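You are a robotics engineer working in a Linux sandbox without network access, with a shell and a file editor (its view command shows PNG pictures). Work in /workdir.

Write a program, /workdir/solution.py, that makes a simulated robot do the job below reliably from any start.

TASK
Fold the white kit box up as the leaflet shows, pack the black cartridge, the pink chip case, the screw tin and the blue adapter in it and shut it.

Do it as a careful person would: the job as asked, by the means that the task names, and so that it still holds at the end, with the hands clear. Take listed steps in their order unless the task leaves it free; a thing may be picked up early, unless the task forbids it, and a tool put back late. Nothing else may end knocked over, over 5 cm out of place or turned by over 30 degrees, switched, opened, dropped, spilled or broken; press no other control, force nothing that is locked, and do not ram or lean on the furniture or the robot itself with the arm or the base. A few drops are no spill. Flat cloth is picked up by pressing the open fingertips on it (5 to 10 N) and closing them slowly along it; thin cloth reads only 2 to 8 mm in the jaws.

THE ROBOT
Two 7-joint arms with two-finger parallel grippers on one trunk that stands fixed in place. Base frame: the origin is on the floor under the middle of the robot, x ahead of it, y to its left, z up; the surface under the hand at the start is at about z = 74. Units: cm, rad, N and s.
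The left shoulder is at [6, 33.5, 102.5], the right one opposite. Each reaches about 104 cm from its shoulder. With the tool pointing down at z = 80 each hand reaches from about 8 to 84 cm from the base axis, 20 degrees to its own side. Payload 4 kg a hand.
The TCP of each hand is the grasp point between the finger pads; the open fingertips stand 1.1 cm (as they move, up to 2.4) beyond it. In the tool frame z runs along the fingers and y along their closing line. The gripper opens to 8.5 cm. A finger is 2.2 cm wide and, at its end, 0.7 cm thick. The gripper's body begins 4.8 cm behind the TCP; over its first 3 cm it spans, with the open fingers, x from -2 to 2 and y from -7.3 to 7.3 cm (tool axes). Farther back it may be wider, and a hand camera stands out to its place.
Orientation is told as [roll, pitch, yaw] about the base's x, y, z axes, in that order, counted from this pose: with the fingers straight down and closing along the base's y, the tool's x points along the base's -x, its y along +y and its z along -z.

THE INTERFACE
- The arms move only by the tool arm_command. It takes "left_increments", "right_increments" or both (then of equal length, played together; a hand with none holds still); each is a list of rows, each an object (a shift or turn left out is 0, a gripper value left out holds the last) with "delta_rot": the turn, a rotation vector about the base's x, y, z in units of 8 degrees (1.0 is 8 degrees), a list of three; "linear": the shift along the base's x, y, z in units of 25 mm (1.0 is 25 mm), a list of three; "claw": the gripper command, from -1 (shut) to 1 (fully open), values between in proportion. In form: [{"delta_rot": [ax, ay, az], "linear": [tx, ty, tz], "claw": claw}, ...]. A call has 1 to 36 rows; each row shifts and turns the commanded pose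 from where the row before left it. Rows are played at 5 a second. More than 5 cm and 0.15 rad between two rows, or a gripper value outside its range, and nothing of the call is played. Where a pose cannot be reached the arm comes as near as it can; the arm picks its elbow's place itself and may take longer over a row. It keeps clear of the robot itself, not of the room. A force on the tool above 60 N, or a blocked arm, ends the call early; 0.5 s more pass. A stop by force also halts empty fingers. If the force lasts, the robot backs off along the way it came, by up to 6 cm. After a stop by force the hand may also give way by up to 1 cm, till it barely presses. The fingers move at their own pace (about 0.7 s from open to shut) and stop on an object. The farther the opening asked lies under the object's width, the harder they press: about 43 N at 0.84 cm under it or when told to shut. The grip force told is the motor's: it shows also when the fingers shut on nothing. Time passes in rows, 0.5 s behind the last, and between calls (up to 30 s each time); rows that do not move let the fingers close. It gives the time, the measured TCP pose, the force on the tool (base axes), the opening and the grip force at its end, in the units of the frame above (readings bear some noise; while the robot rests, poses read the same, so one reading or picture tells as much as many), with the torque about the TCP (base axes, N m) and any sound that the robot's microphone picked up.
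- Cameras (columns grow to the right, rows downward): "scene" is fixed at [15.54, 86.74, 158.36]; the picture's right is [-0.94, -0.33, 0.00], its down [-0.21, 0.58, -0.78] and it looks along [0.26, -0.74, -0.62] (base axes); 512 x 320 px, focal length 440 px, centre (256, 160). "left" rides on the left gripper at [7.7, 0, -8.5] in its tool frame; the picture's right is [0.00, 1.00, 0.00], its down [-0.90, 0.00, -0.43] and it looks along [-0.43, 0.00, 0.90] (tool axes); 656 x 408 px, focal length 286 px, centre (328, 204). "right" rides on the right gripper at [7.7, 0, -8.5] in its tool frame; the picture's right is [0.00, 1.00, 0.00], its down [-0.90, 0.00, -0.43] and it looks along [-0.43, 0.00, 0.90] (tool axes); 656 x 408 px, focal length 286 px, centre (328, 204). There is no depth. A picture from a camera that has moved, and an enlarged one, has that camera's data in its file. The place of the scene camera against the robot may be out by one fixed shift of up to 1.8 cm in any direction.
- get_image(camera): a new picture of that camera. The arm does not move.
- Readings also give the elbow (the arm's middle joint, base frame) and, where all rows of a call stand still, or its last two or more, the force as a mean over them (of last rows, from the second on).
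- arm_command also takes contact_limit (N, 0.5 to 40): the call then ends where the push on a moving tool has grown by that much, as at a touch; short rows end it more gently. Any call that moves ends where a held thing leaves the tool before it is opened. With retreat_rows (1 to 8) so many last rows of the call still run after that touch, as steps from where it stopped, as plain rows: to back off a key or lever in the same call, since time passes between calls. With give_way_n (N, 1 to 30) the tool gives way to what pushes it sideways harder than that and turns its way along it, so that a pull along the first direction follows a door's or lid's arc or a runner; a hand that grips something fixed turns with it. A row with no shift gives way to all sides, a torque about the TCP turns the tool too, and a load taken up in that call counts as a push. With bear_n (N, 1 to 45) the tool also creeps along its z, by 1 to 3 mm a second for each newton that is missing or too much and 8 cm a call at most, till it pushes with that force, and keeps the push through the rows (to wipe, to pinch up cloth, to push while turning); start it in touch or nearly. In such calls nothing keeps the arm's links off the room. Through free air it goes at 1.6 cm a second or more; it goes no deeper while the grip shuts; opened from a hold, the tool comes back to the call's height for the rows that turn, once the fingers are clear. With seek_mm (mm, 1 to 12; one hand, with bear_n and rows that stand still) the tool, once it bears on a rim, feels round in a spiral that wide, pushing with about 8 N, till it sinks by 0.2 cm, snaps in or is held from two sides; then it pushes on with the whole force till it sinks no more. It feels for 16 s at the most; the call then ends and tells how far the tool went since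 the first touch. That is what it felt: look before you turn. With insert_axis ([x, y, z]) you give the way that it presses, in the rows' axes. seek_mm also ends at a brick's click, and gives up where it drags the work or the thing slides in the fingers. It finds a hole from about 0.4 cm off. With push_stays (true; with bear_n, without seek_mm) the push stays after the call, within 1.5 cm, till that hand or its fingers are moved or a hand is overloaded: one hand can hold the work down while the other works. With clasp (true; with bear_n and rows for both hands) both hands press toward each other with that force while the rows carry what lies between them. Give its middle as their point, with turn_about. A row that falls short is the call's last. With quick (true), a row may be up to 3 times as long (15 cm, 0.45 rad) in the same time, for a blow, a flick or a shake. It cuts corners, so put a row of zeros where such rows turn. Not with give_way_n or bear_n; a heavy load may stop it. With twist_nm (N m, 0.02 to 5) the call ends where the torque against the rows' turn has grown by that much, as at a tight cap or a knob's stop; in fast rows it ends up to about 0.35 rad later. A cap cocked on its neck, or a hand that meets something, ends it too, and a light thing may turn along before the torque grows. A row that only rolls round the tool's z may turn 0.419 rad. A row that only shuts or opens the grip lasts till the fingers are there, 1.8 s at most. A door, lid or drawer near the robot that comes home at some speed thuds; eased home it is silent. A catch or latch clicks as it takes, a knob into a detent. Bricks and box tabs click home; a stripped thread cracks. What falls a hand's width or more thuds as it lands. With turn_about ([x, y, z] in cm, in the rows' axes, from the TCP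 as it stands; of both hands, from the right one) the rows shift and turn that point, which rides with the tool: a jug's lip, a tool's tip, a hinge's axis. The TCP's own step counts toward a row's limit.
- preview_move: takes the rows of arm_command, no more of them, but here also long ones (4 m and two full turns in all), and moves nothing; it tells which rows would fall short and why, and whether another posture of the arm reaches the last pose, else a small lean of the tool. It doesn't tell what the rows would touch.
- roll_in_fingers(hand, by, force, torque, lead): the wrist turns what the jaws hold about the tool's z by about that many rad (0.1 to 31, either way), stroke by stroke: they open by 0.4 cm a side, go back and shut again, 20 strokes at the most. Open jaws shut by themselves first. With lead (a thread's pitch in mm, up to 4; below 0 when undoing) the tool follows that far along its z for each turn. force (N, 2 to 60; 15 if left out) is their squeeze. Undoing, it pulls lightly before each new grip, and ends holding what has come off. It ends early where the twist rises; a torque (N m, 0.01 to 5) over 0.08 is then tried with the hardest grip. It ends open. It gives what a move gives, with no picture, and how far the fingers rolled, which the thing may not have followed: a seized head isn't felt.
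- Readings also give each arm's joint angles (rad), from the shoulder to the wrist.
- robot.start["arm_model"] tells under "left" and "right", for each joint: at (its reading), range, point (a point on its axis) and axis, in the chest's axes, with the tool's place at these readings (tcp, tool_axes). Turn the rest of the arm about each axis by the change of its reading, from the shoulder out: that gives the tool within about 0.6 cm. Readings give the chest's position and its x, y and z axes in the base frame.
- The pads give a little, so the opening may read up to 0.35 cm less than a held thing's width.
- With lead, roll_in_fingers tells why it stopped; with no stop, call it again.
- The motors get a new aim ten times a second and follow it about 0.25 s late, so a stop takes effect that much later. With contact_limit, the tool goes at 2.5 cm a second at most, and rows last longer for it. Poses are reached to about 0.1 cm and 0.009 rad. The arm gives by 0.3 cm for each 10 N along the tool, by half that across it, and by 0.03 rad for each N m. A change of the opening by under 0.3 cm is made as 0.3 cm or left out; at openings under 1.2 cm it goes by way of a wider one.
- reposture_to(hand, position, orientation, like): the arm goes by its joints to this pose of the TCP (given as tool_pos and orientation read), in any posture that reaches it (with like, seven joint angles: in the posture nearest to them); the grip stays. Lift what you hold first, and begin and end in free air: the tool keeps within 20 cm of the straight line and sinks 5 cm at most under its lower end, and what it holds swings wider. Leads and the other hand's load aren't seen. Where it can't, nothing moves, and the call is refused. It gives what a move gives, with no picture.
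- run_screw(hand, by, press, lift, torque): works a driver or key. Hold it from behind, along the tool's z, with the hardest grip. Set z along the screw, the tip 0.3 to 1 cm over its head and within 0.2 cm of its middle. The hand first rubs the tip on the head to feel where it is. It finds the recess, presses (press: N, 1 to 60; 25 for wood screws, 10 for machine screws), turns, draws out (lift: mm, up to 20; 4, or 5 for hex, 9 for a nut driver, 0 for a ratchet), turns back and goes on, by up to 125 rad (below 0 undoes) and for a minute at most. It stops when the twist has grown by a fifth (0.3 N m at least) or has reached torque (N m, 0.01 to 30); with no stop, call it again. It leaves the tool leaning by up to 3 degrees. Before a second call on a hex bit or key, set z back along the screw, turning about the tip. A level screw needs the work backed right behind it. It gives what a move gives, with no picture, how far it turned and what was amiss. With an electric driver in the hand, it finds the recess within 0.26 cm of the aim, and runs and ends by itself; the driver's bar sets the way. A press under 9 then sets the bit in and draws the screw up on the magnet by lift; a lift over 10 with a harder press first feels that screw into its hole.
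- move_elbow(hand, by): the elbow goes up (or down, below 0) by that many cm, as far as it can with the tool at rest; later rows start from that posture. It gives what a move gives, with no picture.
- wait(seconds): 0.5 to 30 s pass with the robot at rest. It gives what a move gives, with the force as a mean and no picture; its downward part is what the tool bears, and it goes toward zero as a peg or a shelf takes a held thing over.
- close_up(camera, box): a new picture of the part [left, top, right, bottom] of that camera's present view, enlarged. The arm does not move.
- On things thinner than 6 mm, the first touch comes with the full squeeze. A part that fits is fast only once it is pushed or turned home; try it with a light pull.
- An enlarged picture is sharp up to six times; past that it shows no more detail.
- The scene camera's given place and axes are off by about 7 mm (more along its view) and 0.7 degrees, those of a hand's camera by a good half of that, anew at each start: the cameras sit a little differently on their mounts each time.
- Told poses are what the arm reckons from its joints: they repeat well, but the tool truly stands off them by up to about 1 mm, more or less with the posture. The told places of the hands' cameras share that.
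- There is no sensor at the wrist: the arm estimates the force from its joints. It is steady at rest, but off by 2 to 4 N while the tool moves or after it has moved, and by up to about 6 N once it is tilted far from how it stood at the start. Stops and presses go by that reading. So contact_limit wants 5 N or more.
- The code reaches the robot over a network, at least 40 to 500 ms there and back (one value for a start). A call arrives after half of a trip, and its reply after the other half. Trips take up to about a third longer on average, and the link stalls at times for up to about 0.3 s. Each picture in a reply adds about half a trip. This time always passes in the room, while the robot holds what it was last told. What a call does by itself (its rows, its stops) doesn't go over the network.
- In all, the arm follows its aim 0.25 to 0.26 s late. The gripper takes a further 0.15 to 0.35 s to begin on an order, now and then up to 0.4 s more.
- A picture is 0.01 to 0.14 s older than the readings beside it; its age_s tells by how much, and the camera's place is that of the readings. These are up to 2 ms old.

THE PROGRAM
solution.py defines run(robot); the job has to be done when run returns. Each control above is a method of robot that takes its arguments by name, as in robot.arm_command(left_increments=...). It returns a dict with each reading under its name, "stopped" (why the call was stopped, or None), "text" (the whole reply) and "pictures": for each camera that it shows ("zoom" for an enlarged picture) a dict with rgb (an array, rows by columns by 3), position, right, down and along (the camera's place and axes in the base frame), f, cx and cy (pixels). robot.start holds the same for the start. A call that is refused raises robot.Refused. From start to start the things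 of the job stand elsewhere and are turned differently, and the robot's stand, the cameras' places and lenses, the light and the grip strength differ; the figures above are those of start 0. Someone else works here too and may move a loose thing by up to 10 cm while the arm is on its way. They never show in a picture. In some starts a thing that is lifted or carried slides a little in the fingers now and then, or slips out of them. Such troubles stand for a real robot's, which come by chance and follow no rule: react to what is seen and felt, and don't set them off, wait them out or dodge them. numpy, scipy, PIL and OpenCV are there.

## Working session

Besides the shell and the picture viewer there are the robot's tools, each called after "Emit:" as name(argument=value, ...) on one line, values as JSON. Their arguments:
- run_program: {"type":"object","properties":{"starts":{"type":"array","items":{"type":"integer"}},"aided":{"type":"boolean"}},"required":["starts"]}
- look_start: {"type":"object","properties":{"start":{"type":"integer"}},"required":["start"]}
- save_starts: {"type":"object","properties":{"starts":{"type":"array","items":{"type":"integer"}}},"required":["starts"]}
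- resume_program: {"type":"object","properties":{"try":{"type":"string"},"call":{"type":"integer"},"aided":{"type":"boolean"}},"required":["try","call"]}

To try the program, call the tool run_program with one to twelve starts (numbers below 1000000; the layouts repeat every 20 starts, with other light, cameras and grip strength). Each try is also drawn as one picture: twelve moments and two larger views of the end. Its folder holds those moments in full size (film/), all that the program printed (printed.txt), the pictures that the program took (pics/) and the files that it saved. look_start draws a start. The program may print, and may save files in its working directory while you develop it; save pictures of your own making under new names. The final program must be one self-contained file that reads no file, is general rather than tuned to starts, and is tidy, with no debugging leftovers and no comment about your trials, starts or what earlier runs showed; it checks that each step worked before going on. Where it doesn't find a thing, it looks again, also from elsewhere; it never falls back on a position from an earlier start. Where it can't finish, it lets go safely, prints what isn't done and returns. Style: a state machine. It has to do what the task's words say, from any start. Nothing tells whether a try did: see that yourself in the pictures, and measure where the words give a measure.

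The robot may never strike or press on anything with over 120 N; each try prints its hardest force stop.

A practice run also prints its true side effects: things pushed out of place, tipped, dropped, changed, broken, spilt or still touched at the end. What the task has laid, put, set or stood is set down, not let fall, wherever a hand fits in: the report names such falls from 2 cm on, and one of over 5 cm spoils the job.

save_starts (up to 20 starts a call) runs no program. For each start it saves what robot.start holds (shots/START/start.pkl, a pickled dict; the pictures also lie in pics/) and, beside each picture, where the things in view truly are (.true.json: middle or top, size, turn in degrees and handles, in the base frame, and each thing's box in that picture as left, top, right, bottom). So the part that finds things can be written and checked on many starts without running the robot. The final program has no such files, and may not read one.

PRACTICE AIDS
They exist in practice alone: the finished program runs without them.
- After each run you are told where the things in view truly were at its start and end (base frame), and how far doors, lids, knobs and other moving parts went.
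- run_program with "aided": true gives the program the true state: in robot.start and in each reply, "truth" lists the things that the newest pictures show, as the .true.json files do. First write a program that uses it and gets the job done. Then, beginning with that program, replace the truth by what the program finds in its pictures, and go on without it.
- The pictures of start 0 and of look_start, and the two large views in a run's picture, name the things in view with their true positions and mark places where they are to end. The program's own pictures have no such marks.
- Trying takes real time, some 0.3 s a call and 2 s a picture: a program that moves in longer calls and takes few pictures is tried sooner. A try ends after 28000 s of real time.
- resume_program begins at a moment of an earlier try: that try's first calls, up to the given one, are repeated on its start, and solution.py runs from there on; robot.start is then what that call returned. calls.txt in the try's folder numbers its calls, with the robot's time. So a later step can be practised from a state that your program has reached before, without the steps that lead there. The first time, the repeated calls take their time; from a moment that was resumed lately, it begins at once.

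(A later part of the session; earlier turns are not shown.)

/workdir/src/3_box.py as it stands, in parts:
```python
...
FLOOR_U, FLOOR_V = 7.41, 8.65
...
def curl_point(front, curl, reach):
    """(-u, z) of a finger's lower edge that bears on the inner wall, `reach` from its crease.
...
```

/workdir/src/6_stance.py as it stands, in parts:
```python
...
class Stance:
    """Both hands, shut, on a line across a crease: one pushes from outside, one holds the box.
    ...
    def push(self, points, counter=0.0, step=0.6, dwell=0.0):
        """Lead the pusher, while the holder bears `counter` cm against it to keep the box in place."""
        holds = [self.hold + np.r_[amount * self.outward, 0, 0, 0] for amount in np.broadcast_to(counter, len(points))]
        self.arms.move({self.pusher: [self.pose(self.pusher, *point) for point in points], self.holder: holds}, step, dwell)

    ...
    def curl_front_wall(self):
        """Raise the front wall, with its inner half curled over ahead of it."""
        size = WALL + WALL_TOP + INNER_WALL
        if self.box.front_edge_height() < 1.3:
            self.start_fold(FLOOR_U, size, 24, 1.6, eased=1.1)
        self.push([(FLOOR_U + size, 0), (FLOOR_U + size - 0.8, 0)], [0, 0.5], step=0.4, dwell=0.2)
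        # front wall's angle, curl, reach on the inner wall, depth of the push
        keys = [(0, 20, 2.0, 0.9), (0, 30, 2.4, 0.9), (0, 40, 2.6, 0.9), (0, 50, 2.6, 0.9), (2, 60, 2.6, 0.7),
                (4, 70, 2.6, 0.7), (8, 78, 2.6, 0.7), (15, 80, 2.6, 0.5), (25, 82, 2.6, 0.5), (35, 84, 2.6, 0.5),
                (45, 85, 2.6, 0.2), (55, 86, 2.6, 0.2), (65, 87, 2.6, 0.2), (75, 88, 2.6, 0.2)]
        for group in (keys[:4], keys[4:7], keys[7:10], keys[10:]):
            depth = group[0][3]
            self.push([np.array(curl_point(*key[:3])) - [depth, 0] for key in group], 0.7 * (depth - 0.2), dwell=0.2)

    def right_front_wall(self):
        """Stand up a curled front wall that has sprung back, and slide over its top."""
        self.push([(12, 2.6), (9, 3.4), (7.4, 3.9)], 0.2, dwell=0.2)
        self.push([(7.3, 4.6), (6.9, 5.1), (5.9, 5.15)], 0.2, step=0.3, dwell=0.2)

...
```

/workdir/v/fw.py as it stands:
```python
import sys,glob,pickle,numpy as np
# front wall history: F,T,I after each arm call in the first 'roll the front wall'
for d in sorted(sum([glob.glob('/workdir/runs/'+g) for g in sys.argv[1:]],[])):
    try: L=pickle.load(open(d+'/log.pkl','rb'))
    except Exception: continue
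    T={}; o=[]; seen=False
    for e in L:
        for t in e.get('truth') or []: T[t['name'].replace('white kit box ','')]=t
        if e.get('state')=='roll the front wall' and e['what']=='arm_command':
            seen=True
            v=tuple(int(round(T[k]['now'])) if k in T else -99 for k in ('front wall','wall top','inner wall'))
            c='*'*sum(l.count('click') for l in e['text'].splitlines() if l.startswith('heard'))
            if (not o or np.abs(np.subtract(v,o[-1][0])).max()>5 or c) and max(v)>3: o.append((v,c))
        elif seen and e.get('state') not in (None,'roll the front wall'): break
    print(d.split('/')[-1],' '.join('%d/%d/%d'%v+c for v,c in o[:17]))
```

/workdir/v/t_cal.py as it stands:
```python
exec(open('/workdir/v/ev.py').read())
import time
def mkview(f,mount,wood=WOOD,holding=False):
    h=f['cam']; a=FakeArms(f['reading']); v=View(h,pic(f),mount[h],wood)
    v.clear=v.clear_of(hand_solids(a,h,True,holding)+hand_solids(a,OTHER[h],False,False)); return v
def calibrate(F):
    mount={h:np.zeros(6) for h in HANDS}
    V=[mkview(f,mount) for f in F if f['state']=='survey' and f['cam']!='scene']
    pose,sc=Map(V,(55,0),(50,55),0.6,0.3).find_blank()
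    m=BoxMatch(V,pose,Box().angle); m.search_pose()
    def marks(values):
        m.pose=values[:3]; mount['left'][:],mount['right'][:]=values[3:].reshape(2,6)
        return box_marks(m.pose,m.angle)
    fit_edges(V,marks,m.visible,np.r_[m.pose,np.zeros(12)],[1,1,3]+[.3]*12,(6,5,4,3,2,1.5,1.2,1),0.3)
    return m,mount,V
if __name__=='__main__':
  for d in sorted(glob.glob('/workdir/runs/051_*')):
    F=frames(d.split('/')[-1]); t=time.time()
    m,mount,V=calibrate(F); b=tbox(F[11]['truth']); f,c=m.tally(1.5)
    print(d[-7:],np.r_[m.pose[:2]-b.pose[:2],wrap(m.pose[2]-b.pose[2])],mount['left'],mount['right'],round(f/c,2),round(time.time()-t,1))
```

```bash
cd /workdir; ls runs | tail -20; df -h . | tail -1
```

```text
051_start14
051_start5
051_start7
051_start8
051_start9
052_start20
052_start22
053_start26
053_start28
053_start33
053_start35
053_start36
053_start37
053_start38
053_start39
054_start26
055_start26
056_start26
057_start39
058_start26
/dev/vda        252G  3.1G   79G   4% /
```

```bash
cd /workdir; python3 v/fw.py '052*' '053*' '058*' '04[5-9]*' '05[01]*' 2>&1 | cut -c1-220 | head -50
```

```text
045_start6 
046_start1 4/27/15 0/9/0 0/31/14 8/69/12 35/72/9 75/72/9 78/89/12 91/99/33 90/98/56 88/94/65 88/86/77 89/76/93 90/70/106 52/53/62
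046_start12 2/34/15 0/13/0 0/44/13 10/68/12 40/70/9 81/67/8 85/83/11 91/98/33 90/98/56 88/96/62 88/83/82 89/75/95 90/74/107 89/80/98** 91/86/93
046_start14 10/17/14 0/22/16 3/36/31
046_start3 6/24/15 0/7/0 0/30/15 9/66/14 36/70/11 76/70/10 78/88/13 91/98/34 90/98/56 88/84/80 90/70/107 89/80/99**
046_start4 4/29/15 0/10/0 0/38/14 8/68/12 36/72/10 77/72/8 79/91/10 91/98/34 90/98/56 88/94/65 89/75/95 90/74/106 89/81/98**
046_start5 6/26/15 0/8/0 0/30/15 8/66/15 35/71/12 74/71/11 77/90/13 91/98/34 90/98/56 88/93/66 88/78/90 90/70/109 89/80/98** 91/86/93
046_start8 6/24/15 0/8/0 0/34/15 8/66/14 35/70/11 76/70/10 77/87/13 91/98/32 90/98/57 88/95/64 89/76/93 90/72/108 89/81/98**
046_start9 
047_start1 52/53/62 53/53/68 51/53/62 40/52/61 29/52/62 22/50/63 16/47/58 32/47/58 23/47/56 16/47/56 29/45/55 16/45/55 26/44/52 18/48/54 26/48/54 17/48/54 26/46/54
048_start1 52/53/62 55/54/70 61/59/63 50/54/62 43/53/62 28/50/61 22/49/61 33/47/58 22/47/56 13/46/55 29/46/55 17/46/55 11/43/52 26/44/52
049_start1 52/53/62
050_start1 52/53/62 89/50/60 84/40/46
051_start1 5/24/15 0/8/0 0/28/15 7/65/15 35/69/12 74/71/11 80/71/12 78/89/13 91/98/36 90/98/56 88/92/67 88/82/84 89/75/94 90/70/108 89/81/98** 89/87/92
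051_start10 4/28/15 0/10/0 0/38/14 10/65/12 38/68/9 77/69/8 80/88/11 91/98/33 90/98/56 88/95/64 88/81/86 89/74/96 90/76/104 89/80/98** 91/86/92
051_start11 3/31/15 0/12/2 0/41/16 11/64/15 40/67/12 80/66/11 84/84/12 91/98/35 90/98/57 88/88/74 88/81/86 89/70/104 90/76/104 89/80/99** 91/86/93
051_start14 4/28/15 0/10/2 0/39/17 9/64/16 38/67/13 78/66/12 79/83/16 91/98/32 90/98/56 88/95/63 88/90/72 88/77/91 90/70/106 90/76/103 91/83/96**
051_start5 5/26/15 0/8/0 0/29/14 7/68/13 34/72/10 73/74/9 75/93/11 91/99/35 90/98/57 88/89/72 88/79/88 89/73/99 88/72/92 89/70/105 90/76/104 90/82/99** 91/88/90
051_start7 2/31/15 0/12/0 0/40/14 10/66/12 38/70/9 80/68/8 82/86/11 91/98/34 90/98/56 88/95/63 88/82/84 89/75/96 90/77/104 89/80/98** 91/86/93
051_start8 6/22/14 0/6/0 0/25/15 7/65/13 34/70/10 74/72/10 76/91/12 91/99/36 90/98/57 88/95/64 88/80/86 89/74/96 90/76/104 89/81/98**
051_start9 7/20/14 0/5/0 0/24/15 9/52/27 36/57/25 75/61/23 78/78/24 91/98/37 90/98/57 88/85/79 89/75/95 90/70/107 90/77/103 89/80/99** 91/86/93
052_start20 4/29/15 0/10/0 0/42/14 10/65/13 37/69/10 78/69/8 80/87/11 91/98/33 90/98/56 88/95/63 88/79/88 89/73/99 89/81/98**
052_start22 2/32/15 0/12/2 0/39/15 11/63/14 40/65/12 80/64/11 83/82/14 91/98/33 90/98/56 88/96/63 88/83/81 88/79/88 89/73/99 88/74/89 90/70/108 90/79/100 90/80/100**
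053_start26 0/20/38 0/7/17 3/19/40 13/24/60 45/24/61 87/22/57 92/25/64 91/18/93 91/27/105 89/39/111 90/51/119 91/58/122 88/48/109 91/57/122 88/45/104 91/54/123 84/40/94
053_start28 5/26/15 0/8/-1 0/36/14 10/65/12 38/66/9 77/68/9 80/83/12 91/98/33 90/98/56 88/96/63 88/86/77 89/78/91 90/70/106 89/80/99 90/81/99**
053_start33 4/30/15 0/11/0 0/38/14 10/64/12 37/67/10 75/70/9 78/88/12 91/82/6
053_start35 6/24/15 0/7/-1 0/27/15 9/64/13 36/68/11 74/71/10 76/92/11 91/98/38 90/98/57 88/86/77 88/79/88 89/74/96 90/77/103 89/81/98** 91/87/92
053_start36 4/28/15 0/9/0 0/32/14 9/65/12 35/70/9 75/71/9 77/90/12 91/98/36 90/98/57 88/95/63 88/81/86 89/73/98 89/81/98**
053_start37 4/30/15 0/10/2 0/37/16 11/63/15 39/65/12 78/66/12 79/86/14 91/98/33 90/98/56 88/96/63 88/82/83 88/78/89 89/71/103 90/71/109 90/76/102 91/91/88**
053_start38 6/24/14 0/7/0 0/27/14 9/65/12 36/67/10 73/72/9 75/92/12 91/99/36 90/98/57 88/95/64 88/86/78 88/85/71 89/77/91 90/70/108 90/76/104 89/80/99** 91/87/92
053_start39 0/37/15 0/16/2 2/42/14 13/64/14 42/66/11 86/62/10 92/66/18 91/98/34 90/98/56 88/96/62 88/82/84 89/77/92 90/75/106 89/80/99**
058_start26 6/23/14 0/7/0 0/34/26 11/56/24 41/61/21 84/57/20 89/69/22 87/77/60 88/91/68 89/78/90 90/70/109 90/76/104 91/82/97**
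```

```bash
cd /workdir; cut -c1-170 runs/058_start26/log.txt | head -90; cat /tmp/extra.py | tail -8 | cut -c1-200
```

```text
== survey None #0 t=184
== roll the front wall None #0 t=184
#1 L[15.0 -3.1 12.20|2 -0 1|j7 -97] R[-28.8 3.9 12.24|0 -2 -0|j7 -54]  SL=78 SR=78 fl=81 fr=84 bl=80 br=83 box(41.7 6.2 0.1 y106) black(61.6 12.4 0.9 y142) pink(57.3 26.7
#2 L[4.6 0.1 11.97|2 1 3|j7 -117] R[-18.6 0.1 11.90|1 -0 -0|j7 -86] 
   ~look #5 0.4s q0.61 box(41.6 6.2 105.6) SL=80/78 SR=76/78 fl=81/81 fr=83/84 bl=81/80 br=85/83 black(61.4 12.4 142) sight bl,
#6 L[4.5 0.0 5.52|0 -1 3] R[-18.7 0.0 4.96|1 -0 1] 
#7 L[4.6 0.0 1.44|0 0 1] R[-18.6 0.1 0.90|1 -1 -0] 
#8 L[4.6 -0.0 0.55|5 5 35] R[-18.6 0.1 -0.05|-1 -1 7] 
   ~look #10 0.3s q0.36 box(41.7 6.2 105.2) sight 
#11 L[4.5 0.0 0.55|11 2 29] R[-17.7 0.1 -0.02|-10 -1 4] 
#12 L[4.3 -0.0 0.55|16 2 29] R[-17.7 0.1 -0.01|-20 0 5] 
#13 L[4.3 -0.0 0.56|12 2 28] R[-16.5 0.1 3.67|-9 -2 2]  F=6 T=23 I=14
#14 L[4.3 -0.0 0.57|5 1 26] R[-18.8 0.1 -0.02|2 0 2]  F=0 T=7 I=0
#15 L[4.3 -0.0 0.56|13 2 29] R[-17.6 0.1 -0.02|-11 -1 4] 
#16 L[4.3 -0.0 0.56|13 2 28] R[-15.6 -0.0 2.43|-5 -2 4]  T=34 I=26
#17 L[4.3 -0.0 0.56|10 2 28] R[-13.2 0.1 3.82|-4 -1 -0]  F=11 T=56
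#18 L[4.3 -0.0 0.57|8 2 27] R[-10.6 0.1 5.63|-3 -1 1]  F=41 T=61 I=21
#19 L[4.3 -0.0 0.57|5 2 29] R[-6.5 0.1 5.74|-1 -2 3]  fl=97 fr=96 F=84 T=57
#20 L[4.3 -0.0 0.57|5 2 28] R[-6.0 0.1 5.47|1 -2 6]  fl=104 fr=103 F=88
#21 L[4.3 -0.0 0.57|5 2 28] R[-5.8 0.1 4.81|2 3 12]  SL=85 SR=85 T=69
#22 L[4.3 -0.0 0.57|4 2 28] R[-3.1 0.2 2.02|3 -1 2]  SL=88 SR=88 fl=89 fr=89 F=87 T=77 I=60
#23 L[4.3 -0.0 0.55|-4 5 36] R[-4.2 0.1 0.70|5 -1 1]  F=88 T=91 I=68
#24 L[4.4 -0.0 0.57|-8 5 34] R[-4.4 0.2 0.73|11 -0 -0]  T=89 I=72
#25 L[4.4 -0.0 0.58|-13 4 33] R[-4.9 0.1 0.82|16 -2 -0]  T=78 I=90
#26 L[4.6 -0.1 0.59|-16 4 33] R[-5.6 0.1 0.94|17 -2 1]  T=70 I=109
#27 L[4.8 -0.2 0.58|-16 2 32] R[-5.7 0.2 0.93|22 -1 1]  T=73 I=107
#28 L[5.0 -0.2 0.60|-16 2 33] R[-5.8 0.2 0.91|29 -0 2] 
#29 L[4.9 -0.2 0.54|10 0 38] R[-4.4 0.2 0.73|0 -0 -2]  T=75 I=104
#30 L[4.9 -0.2 0.58|-7 2 34] R[-5.8 0.1 0.75|10 -2 1] 
#31 L[4.9 -0.2 0.58|-11 2 33] R[-5.8 0.2 0.76|19 -2 -1] 
#32 L[4.9 -0.2 0.59|-15 2 32] R[-5.8 0.2 0.78|27 -5 0] 
#33 L[5.0 -0.3 0.60|-16 1 32] R[-6.1 0.3 0.88|27 -4 0]  box(41.8 5.7 0.2 y105 t1)
#34 L[5.0 -0.3 0.54|11 -1 38] R[-4.4 0.2 0.76|0 -1 -0] 
#35 L[5.0 -0.3 0.58|-8 1 34] R[-6.2 0.2 0.76|7 -2 -0] 
#36 L[5.0 -0.3 0.62|-13 2 33] R[-6.2 0.2 0.77|17 -3 0] 
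#37 L[5.0 -0.3 0.62|-16 1 32] R[-6.3 0.2 0.84|26 -3 0] 
#38 L[5.2 -0.3 0.59|-16 -0 31] R[-6.5 0.2 0.85|27 -3 -1] 
#39 L[5.1 -0.4 0.55|12 -2 38] R[-4.4 0.2 0.73|0 -2 1]  box(42.0 5.3 0.1 y105)
#40 L[5.0 -0.3 0.57|8 -3 28] R[-7.0 0.3 5.38|2 -1 -2] 
#41 L[5.0 -0.3 0.57|8 -4 27] R[-6.9 0.2 4.62|1 2 18]  fl=91 fr=91 F=91 T=82 I=97   ! ['heard: click, click']
#42 L[4.9 -0.3 0.55|11 -2 28] R[-7.0 0.2 7.90|-0 -2 -0] 
#43 L[4.5 0.2 12.05|1 -0 1|j7 -145] R[-7.1 0.2 11.95|2 -2 0|j7 -99]  box(41.9 4.9 0.1 y105)
#44 L[4.5 0.0 15.06|2 -1 1|w8.53 0N|j7 -159] R[-18.7 0.1 14.92|1 -0 1|w8.53 0N|j7 -86] 
   ~look #46 6.7s q0.63 box(41.9 4.9 105.3) SL=90/89 SR=90/89 fl=90/90 fr=90/90 F=89/89 T=88/82 I=91/97 sight bl,
== fold a wing left #46 t=276
    self.parts.update({k: np.array(v) for k, v in {'black cartridge': [61.5925, 12.4149, 141.917], 'pink chip case': [57.2647, 26.6282, 151.4011], 'screw tin': [68.5594, -22.0209, -0.0017], 'blue adap
    for h, m in {'left': [-0.0819, 0.1721, -0.2606, -0.3021, -0.0781, 0.016], 'right': [0.2033, 0.1114, -0.2931, -0.0563, 0.359, 0.0198]}.items(): self.eyes.mounts[h][:] = m
    self.eyes.wood.update({'left': [0.2712000012397766, -0.4065000116825104], 'right': [0.2639999985694885, -0.39730000495910645]})
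    t = self.eyes.table; t.front = 22.1; t.taken = lambda p: np.zeros(p.shape[:-1], bool)
    first = [globals().get('FIRST', 'decide')]
    self.states['survey'] = lambda: first.pop() if first and first[0] != 'survey' else self.survey()
Job.__init__ = _resumed
STOP = lambda job, name: name not in ('decide', 'survey', 'roll the front wall') or job.tried['roll the front wall'] > 1
```

```bash
cd /workdir; awk '/== roll the front wall/{f=1;print;next} /^==/{if(f)exit} f' runs/053_start28/log.txt | cut -c1-170
```

```text
== roll the front wall None #97 t=214
#98 L[-22.2 18.9 12.21|1 -0 -1|j7 119] R[6.9 -19.2 12.16|-0 2 -1|j7 -35] 
#99 L[-18.8 -0.1 11.97|1 -0 0|j7 113] R[4.8 0.0 12.03|-1 1 -0|j7 -48] 
   ~look #101 0.3s q0.69 box(54.1 -8.2 -13.9) sight 
#102 L[-18.8 -0.0 4.98|0 -0 0] R[4.7 0.1 5.47|-1 1 1] 
#103 L[-18.8 -0.0 1.03|0 1 1] R[4.7 -0.0 1.49|-2 3 1] 
#104 L[-18.7 -0.0 -0.01|2 1 4] R[4.7 0.1 0.59|-7 -5 24] 
   ~look #106 0.2s q0.58 box(54.1 -8.3 -14.0) sight 
#107 L[-17.5 -0.1 0.01|-6 1 2] R[4.8 0.2 0.57|-3 -4 29] 
#108 L[-17.4 -0.1 -0.01|-16 1 4] R[4.9 0.2 0.57|6 1 24]  box(54.3 -8.3 0.1 y-14)
#109 L[-16.0 -0.1 3.76|-8 1 3] R[5.0 0.2 0.55|6 1 24]  F=5 T=26 I=15
#110 L[-18.8 0.0 -0.03|1 -1 1] R[5.0 0.2 0.56|-4 -2 27]  F=-0 T=8 I=-1
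#111 L[-17.3 0.0 -0.00|-6 1 3] R[5.0 0.3 0.56|1 -0 25] 
#112 L[-15.8 -0.1 2.58|-9 0 4] R[5.0 0.2 0.56|1 0 25]  T=36 I=14
#113 L[-13.0 -0.0 3.97|-3 -1 2] R[5.0 0.3 0.56|-1 -0 26]  F=10 T=65 I=12
#114 L[-10.6 -0.0 5.74|-3 1 1] R[5.0 0.3 0.56|-2 -2 26]  F=38 I=9
#115 L[-6.5 0.0 5.91|-1 0 4] R[5.0 0.3 0.56|-4 -2 27]  SR=78 fl=92 fr=92 F=77 T=68
#116 L[-6.0 0.0 5.68|-0 1 7] R[5.0 0.3 0.56|-4 -2 27]  fl=98 fr=98 F=81
#117 L[-5.8 0.0 4.88|2 -0 6] R[5.0 0.3 0.56|-4 -2 27]  SL=86 SR=86 T=83 I=12
#118 L[-3.1 -0.0 2.53|4 -1 7] R[5.0 0.3 0.57|-6 -2 28]  SL=90 SR=91 fl=92 fr=93 F=91 T=98 I=33
#119 L[-3.7 0.0 1.31|7 -0 8] R[5.0 0.3 0.60|-14 -5 36]  fl=90 fr=90 I=56
#120 L[-4.0 0.1 1.27|14 -2 2] R[5.1 0.3 0.58|-17 -6 38]  F=88 T=97 I=61
#121 L[-4.1 0.2 1.42|24 -4 1] R[5.4 0.5 0.59|-18 -3 36]  I=63
#122 L[-4.4 0.4 1.65|28 0 9] R[5.7 0.6 0.60|-17 -4 34]  T=94 I=66
#123 L[-4.5 0.4 1.66|34 -1 12] R[5.8 0.7 0.60|-18 -2 34] 
#124 L[-4.8 0.4 1.69|37 -0 16] R[5.9 0.8 0.61|-19 -1 34]  T=86 I=77
#125 L[-4.3 0.0 0.89|3 2 2] R[5.9 0.8 0.56|3 4 28]  I=73
#126 L[-5.1 0.2 1.21|18 -0 1] R[5.8 0.8 0.58|-12 1 32]  T=78 I=91
#127 L[-5.6 0.2 1.22|20 -0 4] R[5.8 0.8 0.59|-18 -0 33]  T=70 I=106 box(53.9 -7.9 0.1 y-14)
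#128 L[-5.9 0.2 1.13|25 1 2] R[5.9 0.8 0.58|-18 -0 33]  T=73
#129 L[-6.1 0.3 1.14|32 1 2] R[6.0 0.8 0.59|-19 2 34]  T=75
#130 L[-4.4 -0.0 0.84|0 1 -0] R[5.9 0.8 0.53|4 7 27]  T=80 I=99
#131 L[-6.1 0.0 0.96|8 -1 -1] R[6.0 0.8 0.57|-12 4 32]  T=81   ! ['heard: click, click']
#132 L[-6.1 0.0 1.09|21 -3 -3] R[5.9 0.8 0.58|-18 2 35] 
#133 L[-6.2 0.2 0.97|28 -1 -3] R[5.9 0.8 0.58|-21 2 35] 
#134 L[-6.3 0.4 1.08|34 -1 -3] R[5.8 0.8 0.57|-25 0 37]  box(53.5 -7.6 0.3 y-16 t1)
#135 L[-4.4 -0.0 0.78|0 0 -0] R[5.7 0.8 0.52|2 8 28] 
#136 L[-7.0 -0.0 5.42|0 0 0] R[5.7 0.8 0.52|3 8 22] 
#137 L[-6.8 -0.1 4.60|0 2 14] R[5.6 0.8 0.53|3 8 22]  F=91 T=84 I=94
#138 L[-6.9 -0.1 7.99|2 -0 1] R[5.6 0.7 0.54|5 8 22] 
#139 L[-6.9 -0.1 11.92|2 -0 1|j7 127] R[4.6 0.0 11.94|-1 2 1|j7 -40]  box(52.8 -7.8 0.1 y-16)
#140 L[-18.7 -0.0 14.95|1 -1 -0|w8.51 0N|j7 115] R[4.7 -0.0 14.95|-1 2 -1|w8.51 0N|j7 -49] 
   ~look #142 6.3s q0.72 box(52.9 -7.6 -16.3) SL=90/90 SR=90/90 fl=90/90 fr=90/90 F=89/89 T=88/85 I=91/94 sight bl,
```

```bash
cd /workdir; python3 - <<'E'
import re
p='src/6_stance.py'; s=open(p).read()
a=s.index("        self.push([(FLOOR_U + size, 0), (FLOOR_U + size - 0.8, 0)]"); b=s.index("    def right_front_wall")
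s=s[:a]+'''        self.push([(FLOOR_U + size, 0), (FLOOR_U + size - 0.7, 0)], [0, 0.35], step=0.4, dwell=0.2)
        # For each leg: the depth of the push, and keys of front wall's angle, curl and reach on the inner wall.
        # The third leg pushes low on the inner wall, which bends the wall top's crease rather than its own.
        legs = [(0.65, [(2, 18, 2.0), (3, 28, 2.4), (3, 38, 2.6), (4, 48, 2.6)]),
                (0.55, [(5, 58, 2.6), (6, 68, 2.6), (6, 78, 2.6)]),
                (0.8, [(5, 80, 1.2), (5, 88, 1.2)]),
                (0.5, [(15, 82, 1.8), (25, 82, 2.4), (35, 84, 2.6)]),
                (0.2, [(45, 85, 2.6), (55, 86, 2.6), (65, 87, 2.6), (75, 88, 2.6)])]
        for depth, keys in legs:
            self.push([np.array(curl_point(*key)) - [depth, 0] for key in keys], 0.7 * (depth - 0.2), dwell=0.2)

'''+s[b:]
open(p,'w').write(s)
E
cat > /tmp/m1.py <<'E'
STOP = lambda job, name: name not in ('decide', 'survey', 'roll the front wall') or job.tried['roll the front wall'] > 1
_sf = Stance.start_fold
Stance.start_fold = lambda self, crease, size, angle, dwell, eased=None: _sf(self, crease, size, angle, dwell, None)
E
cat > /tmp/m0.py <<'E'
STOP = lambda job, name: name not in ('decide', 'survey', 'roll the front wall') or job.tried['roll the front wall'] > 1
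E
python3 v/res.py 053_start26 87 /tmp/m1.py
```

```text
(no output)
```

Emit:
resume_program(try="053_start26", call=87, aided=true)

```text
start 26: the program ran to its end; ended at 278 s after 47 calls; force stops 0; side effects: none; picture: runs/059_start26/film.png
truly, at the start (base frame, cm): white kit box middle [41.1, 6.1, 74.2], turned 16.0 degrees; black cartridge middle [61.6, 12.4, 74.9], turned 52.0 degrees; white kit box inside top [41.1, 6.3, 74.3], turned 16.0 degrees; pink chip case middle [57.3, 26.7, 75.0], turned 61.0 degrees; screw tin middle [68.5, -22.0, 75.0], turned -26.0 degrees; blue adapter middle [51.4, -30.3, 74.8], turned 10.0 degrees; white kit box inner wall middle [45.1, -7.9, 74.2], turned to 0.0 degrees (shut 90.0, open 0.0); white kit box wall top middle [44.4, -5.5, 74.2], turned to 0.0 degrees (shut 90.0, open 0.0); white kit box front wall middle [43.7, -3.1, 74.2], turned to -0.0 degrees (shut 90.0, open 0.0); white kit box right front ear middle [54.2, -0.4, 74.2], turned to -0.0 degrees (shut 90.0, open 0.0); white kit box back wall middle [38.5, 15.3, 74.2], turned to -0.1 degrees (shut 90.0, open 0.0); white kit box right back ear middle [48.9, 18.2, 74.2], turned to 0.0 degrees (shut 90.0, open 0.0); white kit box lid middle [36.1, 24.0, 74.1], turned to 0.1 degrees (shut 90.0, open 0.0); white kit box right side middle [51.5, 9.0, 74.2], turned to -0.0 degrees (shut 90.0, open 0.0); white kit box right lid wing middle [45.4, 27.0, 74.1], turned to 0.0 degrees (shut 90.0, open 0.0); white kit box left front ear middle [33.4, -6.3, 74.2], turned to -0.0 degrees (shut 90.0, open 0.0)
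truly, at the end (base frame, cm): white kit box middle [41.8, 6.5, 74.1], turned 15.0 degrees; black cartridge middle [61.6, 12.4, 74.9], turned 52.0 degrees; white kit box inside top [41.7, 6.6, 74.3], turned 15.0 degrees; pink chip case middle [57.3, 26.7, 75.0], turned 61.0 degrees; screw tin middle [68.5, -22.0, 75.0], turned -26.0 degrees; white kit box inner wall middle [45.3, -6.6, 76.3], turned to 9.5 degrees (shut 90.0, open 0.0); white kit box left back ear middle [33.3, 11.9, 76.7], turned to 79.7 degrees (shut 90.0, open 0.0); white kit box right back ear middle [46.3, 15.3, 76.7], turned to 83.2 degrees (shut 90.0, open 0.0); white kit box back wall middle [39.2, 15.7, 74.2], turned to 0.1 degrees (shut 90.0, open 0.0); white kit box wall top middle [44.9, -5.1, 74.4], turned to 41.8 degrees (shut 90.0, open 0.0); white kit box left side middle [33.0, 4.1, 76.3], turned to 78.4 degrees (shut 90.0, open 0.0); white kit box right side middle [50.5, 8.9, 76.3], turned to 78.1 degrees (shut 90.0, open 0.0); white kit box front wall middle [44.3, -2.8, 74.2], turned to 0.6 degrees (shut 90.0, open 0.0); white kit box left front ear middle [37.5, -2.5, 76.8], turned to 80.4 degrees (shut 90.0, open 0.0); white kit box right front ear middle [49.9, 1.0, 76.8], turned to 83.2 degrees (shut 90.0, open 0.0); white kit box lid middle [36.8, 24.4, 74.2], turned to -0.1 degrees (shut 90.0, open 0.0)
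truly, parts that move: white kit box inner wall turns from 90 (shut) to 0 (open) degrees: 0 at the start, 0 to 24.9 on the way, 9.5 at the end; white kit box wall top turns from 90 (shut) to 0 (open) degrees: 0 at the start, 0 to 84.4 on the way, 41.8 at the end; white kit box front wall turns from 90 (shut) to 0 (open) degrees: -0 at the start, -0.1 to 8.5 on the way, 0.6 at the end; white kit box right front ear turns from 90 (shut) to 0 (open) degrees: -0 at the start, -0 to 83.5 on the way, 83.2 at the end; white kit box back wall turns from 90 (shut) to 0 (open) degrees: -0.1 at the start, -0.1 to 0.5 on the way, 0.1 at the end; white kit box right back ear turns from 90 (shut) to 0 (open) degrees: 0 at the start, 0 to 83.3 on the way, 83.2 at the end; white kit box lid turns from 90 (shut) to 0 (open) degrees: 0.1 at the start, -0.1 to 0.1 on the way, -0.1 at the end; white kit box right side turns from 90 (shut) to 0 (open) degrees: -0 at the start, -0 to 78.1 on the way, 78.1 at the end
calls 47 clock 277.7
```

```bash
cd /workdir; cut -c1-150 runs/059_start26/log.txt | sed -n 11,52p
```

```text
#12 L[4.2 0.0 0.53|18 3 33] R[-18.0 0.1 0.01|-20 -1 5] 
#13 L[4.2 -0.0 0.53|17 3 32] R[-16.3 0.1 3.72|-7 -3 3]  T=30 I=25
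#14 L[4.1 0.0 0.56|5 4 30] R[-19.1 0.1 -0.04|2 0 1]  T=12 I=9
#15 L[4.1 -0.0 0.55|10 2 31] R[-17.8 0.1 -0.02|-6 -1 3] 
#16 L[4.1 -0.0 0.55|10 2 31] R[-16.0 0.1 2.76|-5 -0 2]  F=7 T=29 I=22
#17 L[4.1 -0.0 0.55|9 2 31] R[-13.7 0.1 3.69|-2 -1 -0]  F=8 T=56 I=25
#18 L[4.1 -0.0 0.55|12 2 32] R[-13.0 0.1 2.38|-4 -2 3]  F=-0 T=84 I=21
#19 L[4.1 -0.0 0.55|7 2 30] R[-10.7 0.1 5.57|2 -1 2]  T=43 I=10
#20 L[4.1 -0.0 0.56|3 4 30] R[-6.8 0.1 5.51|1 0 0] 
#21 L[4.1 -0.0 0.56|3 4 30] R[-6.5 0.1 5.13|1 -2 -0] 
#22 L[4.1 -0.0 0.56|3 3 30] R[-6.5 0.2 4.17|1 -2 0] 
#23 L[4.1 -0.0 0.56|2 3 29] R[-3.7 0.2 1.89|1 -1 0] 
#24 L[4.1 -0.0 0.57|-5 5 37] R[-4.6 0.1 0.59|1 -1 -1] 
#25 L[4.1 -0.1 0.59|-8 4 36] R[-5.5 0.1 0.61|1 -4 0] 
#26 L[4.3 -0.1 0.61|-9 2 34] R[-6.3 0.1 0.72|1 -1 -2] 
#27 L[4.7 -0.2 0.60|-9 2 33] R[-7.0 0.1 0.66|3 -0 1]  box(41.8 6.7 0.1 y106)
#28 L[4.8 -0.2 0.60|-11 2 34] R[-7.7 0.1 0.73|1 -1 -1] 
#29 L[4.9 -0.3 0.60|-12 0 33] R[-8.3 0.1 0.72|-0 -1 2] 
#30 L[4.9 -0.3 0.55|12 -1 39] R[-4.8 0.1 0.77|1 -1 2] 
#31 L[4.9 -0.3 0.58|-4 -0 35] R[-6.6 0.2 0.68|0 -2 -2] 
#32 L[4.9 -0.3 0.57|-9 -1 34] R[-7.4 0.2 0.70|2 -3 -0] 
#33 L[4.9 -0.3 0.58|-10 0 34] R[-8.1 0.1 0.76|2 -0 -1] 
#34 L[5.0 -0.3 0.58|-11 0 33] R[-8.7 0.1 0.73|0 -2 -2]  box(41.8 7.1 0.1 y105)
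#35 L[5.0 -0.3 0.54|15 -1 39] R[-4.8 0.2 0.79|-0 -2 1] 
#36 L[5.0 -0.3 0.58|-4 0 35] R[-7.1 0.2 0.73|1 -2 -0] 
#37 L[5.0 -0.3 0.57|-9 -0 33] R[-7.9 0.1 0.76|1 -2 1] 
#38 L[5.1 -0.3 0.57|-10 -0 33] R[-8.5 0.1 0.71|1 0 0] 
#39 L[5.2 -0.3 0.59|-11 -0 33] R[-9.1 0.2 0.71|2 -1 -1] 
#40 L[5.2 -0.4 0.54|16 -3 39] R[-4.8 0.2 0.80|1 0 -2] 
#41 L[4.9 -0.3 0.55|10 -3 30] R[-7.4 0.2 5.46|3 -1 1] 
#42 L[4.8 -0.3 0.55|9 -3 29] R[-7.4 0.2 3.73|1 -0 2] 
#43 L[4.6 -0.3 0.55|11 -3 29] R[-7.4 0.2 7.96|2 -1 -1]  box(41.9 6.7 0.1 y105)
#44 L[4.3 0.1 12.04|1 -1 1|j7 -145] R[-7.4 0.2 11.97|1 -1 1|j7 -99] 
#45 L[4.3 0.0 15.06|1 -1 2|w8.53 0N|j7 -159] R[-19.0 0.1 14.96|-1 -0 -0|w8.53 0N|j7 -86] 
   ~look #47 8.1s q0.57 box(41.7 6.5 105.3) fl=78/80 T=98/42 I=91/10 sight bl,
== roll the front wall None #47 t=278
```

```bash
cd /workdir; cat v/t_look.py v/pk.py; ls runs/059_start26/pics | tail -5; cat v/mm.py
```

```text
__name__='x'; exec(open('/workdir/v/t_cal.py').read())
import re
AB = {'left side':'SL','right side':'SR','left front ear':'fl','right front ear':'fr','left back ear':'bl','right back ear':'br','front wall':'F','wall top':'T','inner wall':'I','back wall':'B','lid':'L','left lid wing':'wl','right lid wing':'wr','lid flap':'fp'}
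def looks(run):
    """(frames, state, subject, index in state, is last)"""
    F=frames(run); heads=[(int(m[3]),m[1]) for m in re.finditer(r'^== ((.*)) #(\d+) t=',open(f'/workdir/runs/{run}/log.txt').read(),re.M)]
    G=[]
    for f in F:
        if f['cam']=='scene' or not f['state'] or f['state']=='survey': continue
        k=max(i for i,(c,_) in enumerate(heads) if c<f['call'])
        if G and G[-1][0][-1]['call']==f['call']-1 and G[-1][1]==k: G[-1][0].append(f)
        else: G.append([[f],k])
    out=[]
    for j,(fs,k) in enumerate(G):
        st=fs[0]['state']; out.append((fs,st,heads[k][1][len(st)+1:],sum(g[1]==k for g in G[:j]),j==len(G)-1 or G[j+1][1]!=k))
    return F,out
def expect(st,sub,n,last,box):
    if st=='slide the box' and last: box.pose=np.array(sub.strip('[]').split(),float); return {}
    if st=='shut the lid':
        if n==2: box.angle.update({'back wall': 90, 'lid': 72,'left back ear':90,'right back ear':90})
        if n==3 and not last: box.angle['lid flap']=95; return {'lid': 83}
        if last: box.angle.update(SHUT); return {k:SHUT[k] for k in ('back wall','lid')}
        return {}
    if st=='recover': return {}
    if not last: return {}
    return {'fold a side':{sub+' side':82,sub+' front ear':-10,sub+' back ear':-10},'fold ears':{sub + ' side': 80, sub + ' front ear': 82, sub + ' back ear': 82},'roll the front wall':LOCKED,
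      'fold a wing':{sub+' lid wing':94},'fold the flap':{'lid flap':52},'raise the lid':{'back wall': 47, 'lid': 36}}.get(st,{})
def draw(ms,name='/workdir/v/a.png',files=None,cols=2):
    ims=[]
    for m,fs in ms:
        P,D=box_marks(m.pose,m.angle)
        for v,f in zip(m.views,fs):
            im=pic(f)['rgb'].copy(); s=m.visible(v,P); e=v.evidence(P[s],D[s],1.5)
            for q,w in zip(v.project(P[s]),e): cv2.circle(im,tuple(np.round(q*8).astype(int)),10,(0,255,0) if w>.3 else (255,0,255),-1,cv2.LINE_AA,3)
            cv2.putText(im,str(f['i']),(5,20),0,.6,(0,255,255),2); ims.append(im)
    while len(ims)%cols: ims.append(ims[0]*0)
    Image.fromarray(np.vstack([np.hstack(ims[i:i+cols]) for i in range(0,len(ims),cols)])).save(name)
def replay(run,verbose=0,keep=()):
    F,G=looks(run); m,mount,V=calibrate(F); e=Eyes.__new__(Eyes); box=e.box=Box(); box.pose=m.pose; e.parts={}; worst=np.zeros(3); kept=[]; low=1; T=0
    for fs,st,sub,n,last in G:
        hold=lambda f: f['reading'][f['cam']+'_grip_force']>10 and f['reading'][f['cam']+'_grip_width']>2
        V=[mkview(f,mount,holding=hold(f)) for f in fs]; t=time.time()
        ex=expect(st,sub,n,last,box); m=e.match_box(V,ex); T=max(T,time.time()-t)
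        fo,c=m.tally(1.5)
        if c>15: box.pose,box.angle=m.pose,m.angle
        shown=dict(box.angle)
        if box.front_locked(): box.angle.update(LOCKED)
        b=tbox(fs[-1]['truth']); live=fs[-1]['live']
        inside=[t for t in fs[-1]['live'].values() if t['name'].endswith(' inside')]
        err=np.r_[box.pose[:2]-b.pose[:2],wrap(box.pose[2]-b.pose[2])] if any('box' in f['live'] for f in fs) else np.zeros(3)
        live={k:t for f in fs for k,t in f['live'].items()}
        bad=' '.join(f"{AB[k]}{shown[k]:.0f}/{live[k]['now']:.0f}" for k in AB if k in live and k in ex and abs(shown[k]-live[k]['now'])>5)
        if verbose>1 or verbose and (bad or np.any(np.abs(err)>[.3,.3,1.3]) or c>15 and fo<.4*c): print(' ',fs[0]['i'],''.join(f['cam'][0] for f in fs),st[:12],sub[:5],n,err,f'{fo/max(c,1):.2f}/{c:.0f}',bad)
        worst=np.maximum(worst,np.abs(err)); low=min(low,fo/c) if c>15 else low
        if fs[0]['i'] in keep: kept.append((m,fs))
    print(run,'worst',worst,'low',round(low,2),'slowest',round(T,1))
    if kept: draw(kept,cols=3)
if len(sys.argv)>1:
    for r in sys.argv[2].split(','): replay(r if '_' in r else '051_start'+r,int(sys.argv[1]),[int(a) for a in sys.argv[3:]])
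import sys,glob,pickle,json,numpy as np
from PIL import Image
sys.path.insert(0,'/workdir')
def short(n): return n.replace('white kit box','').strip() or 'box'
def frames(run):
    """one dict per picture: cam, pic (lazy rgb), reading (last arm reading), truth (accumulated), live (in view now), state, call"""
    d=f'/workdir/runs/{run}'; L=pickle.load(open(d+'/log.pkl','rb')); fs=sorted(glob.glob(d+'/pics/*.png'))
    T={}; out=[]; k=0; reading=None
    for e in L:
        live={short(t['name']):t for t in e.get('truth') or []}; T.update(live)
        if 'left_tool_pos' in e: reading=e
        for c in sorted(e['pictures']):
            assert fs[k].endswith(c+'.png'),(fs[k],c)
            out.append(dict(i=k,cam=c,file=fs[k],pic=dict(e['pictures'][c]),reading=reading,truth=dict(T),live=live,state=e['state'],call=e['call'])); k+=1
    return out
def pic(f): return dict(f['pic'],rgb=np.array(Image.open(f['file']).convert('RGB')))
def shot(n):
    s=pickle.load(open(f'/workdir/shots/{n}/start.pkl','rb')); T={}
    for f in glob.glob(f'/workdir/shots/{n}/pics/*.true.json'):
        d=json.load(open(f)); d=d if isinstance(d,list) else d.get('things',d)
        for t in d: T[short(t['name'])]=t
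    return s,T
def proj(p,X):
    Q=(np.asarray(X,float)-p['position'])@np.array([p['right'],p['down'],p['along']]).T
    return Q[...,:2]/Q[...,2:]*p['f']+[p['cx'],p['cy']]
124_right.png
165_left.json
165_left.png
166_right.json
166_right.png
import sys,glob
from PIL import Image,ImageDraw
# mm.py run cols scale idx...
fs=sorted(glob.glob(f'/workdir/runs/{sys.argv[1]}/pics/*.png')); c=int(sys.argv[2]); k=float(sys.argv[3]); I=[int(a) for a in sys.argv[4:]]
w,h=int(656*k),int(408*k); W=Image.new('RGB',(w*c,h*((len(I)+c-1)//c)))
for j,i in enumerate(I):
    im=Image.open(fs[i]).resize((w,h),Image.LANCZOS); ImageDraw.Draw(im).text((4,4),f"{i} {fs[i].split('/')[-1]}",fill=(0,255,255)); W.paste(im,(w*(j%c),h*(j//c)))
W.save('/workdir/v/a.png')
```

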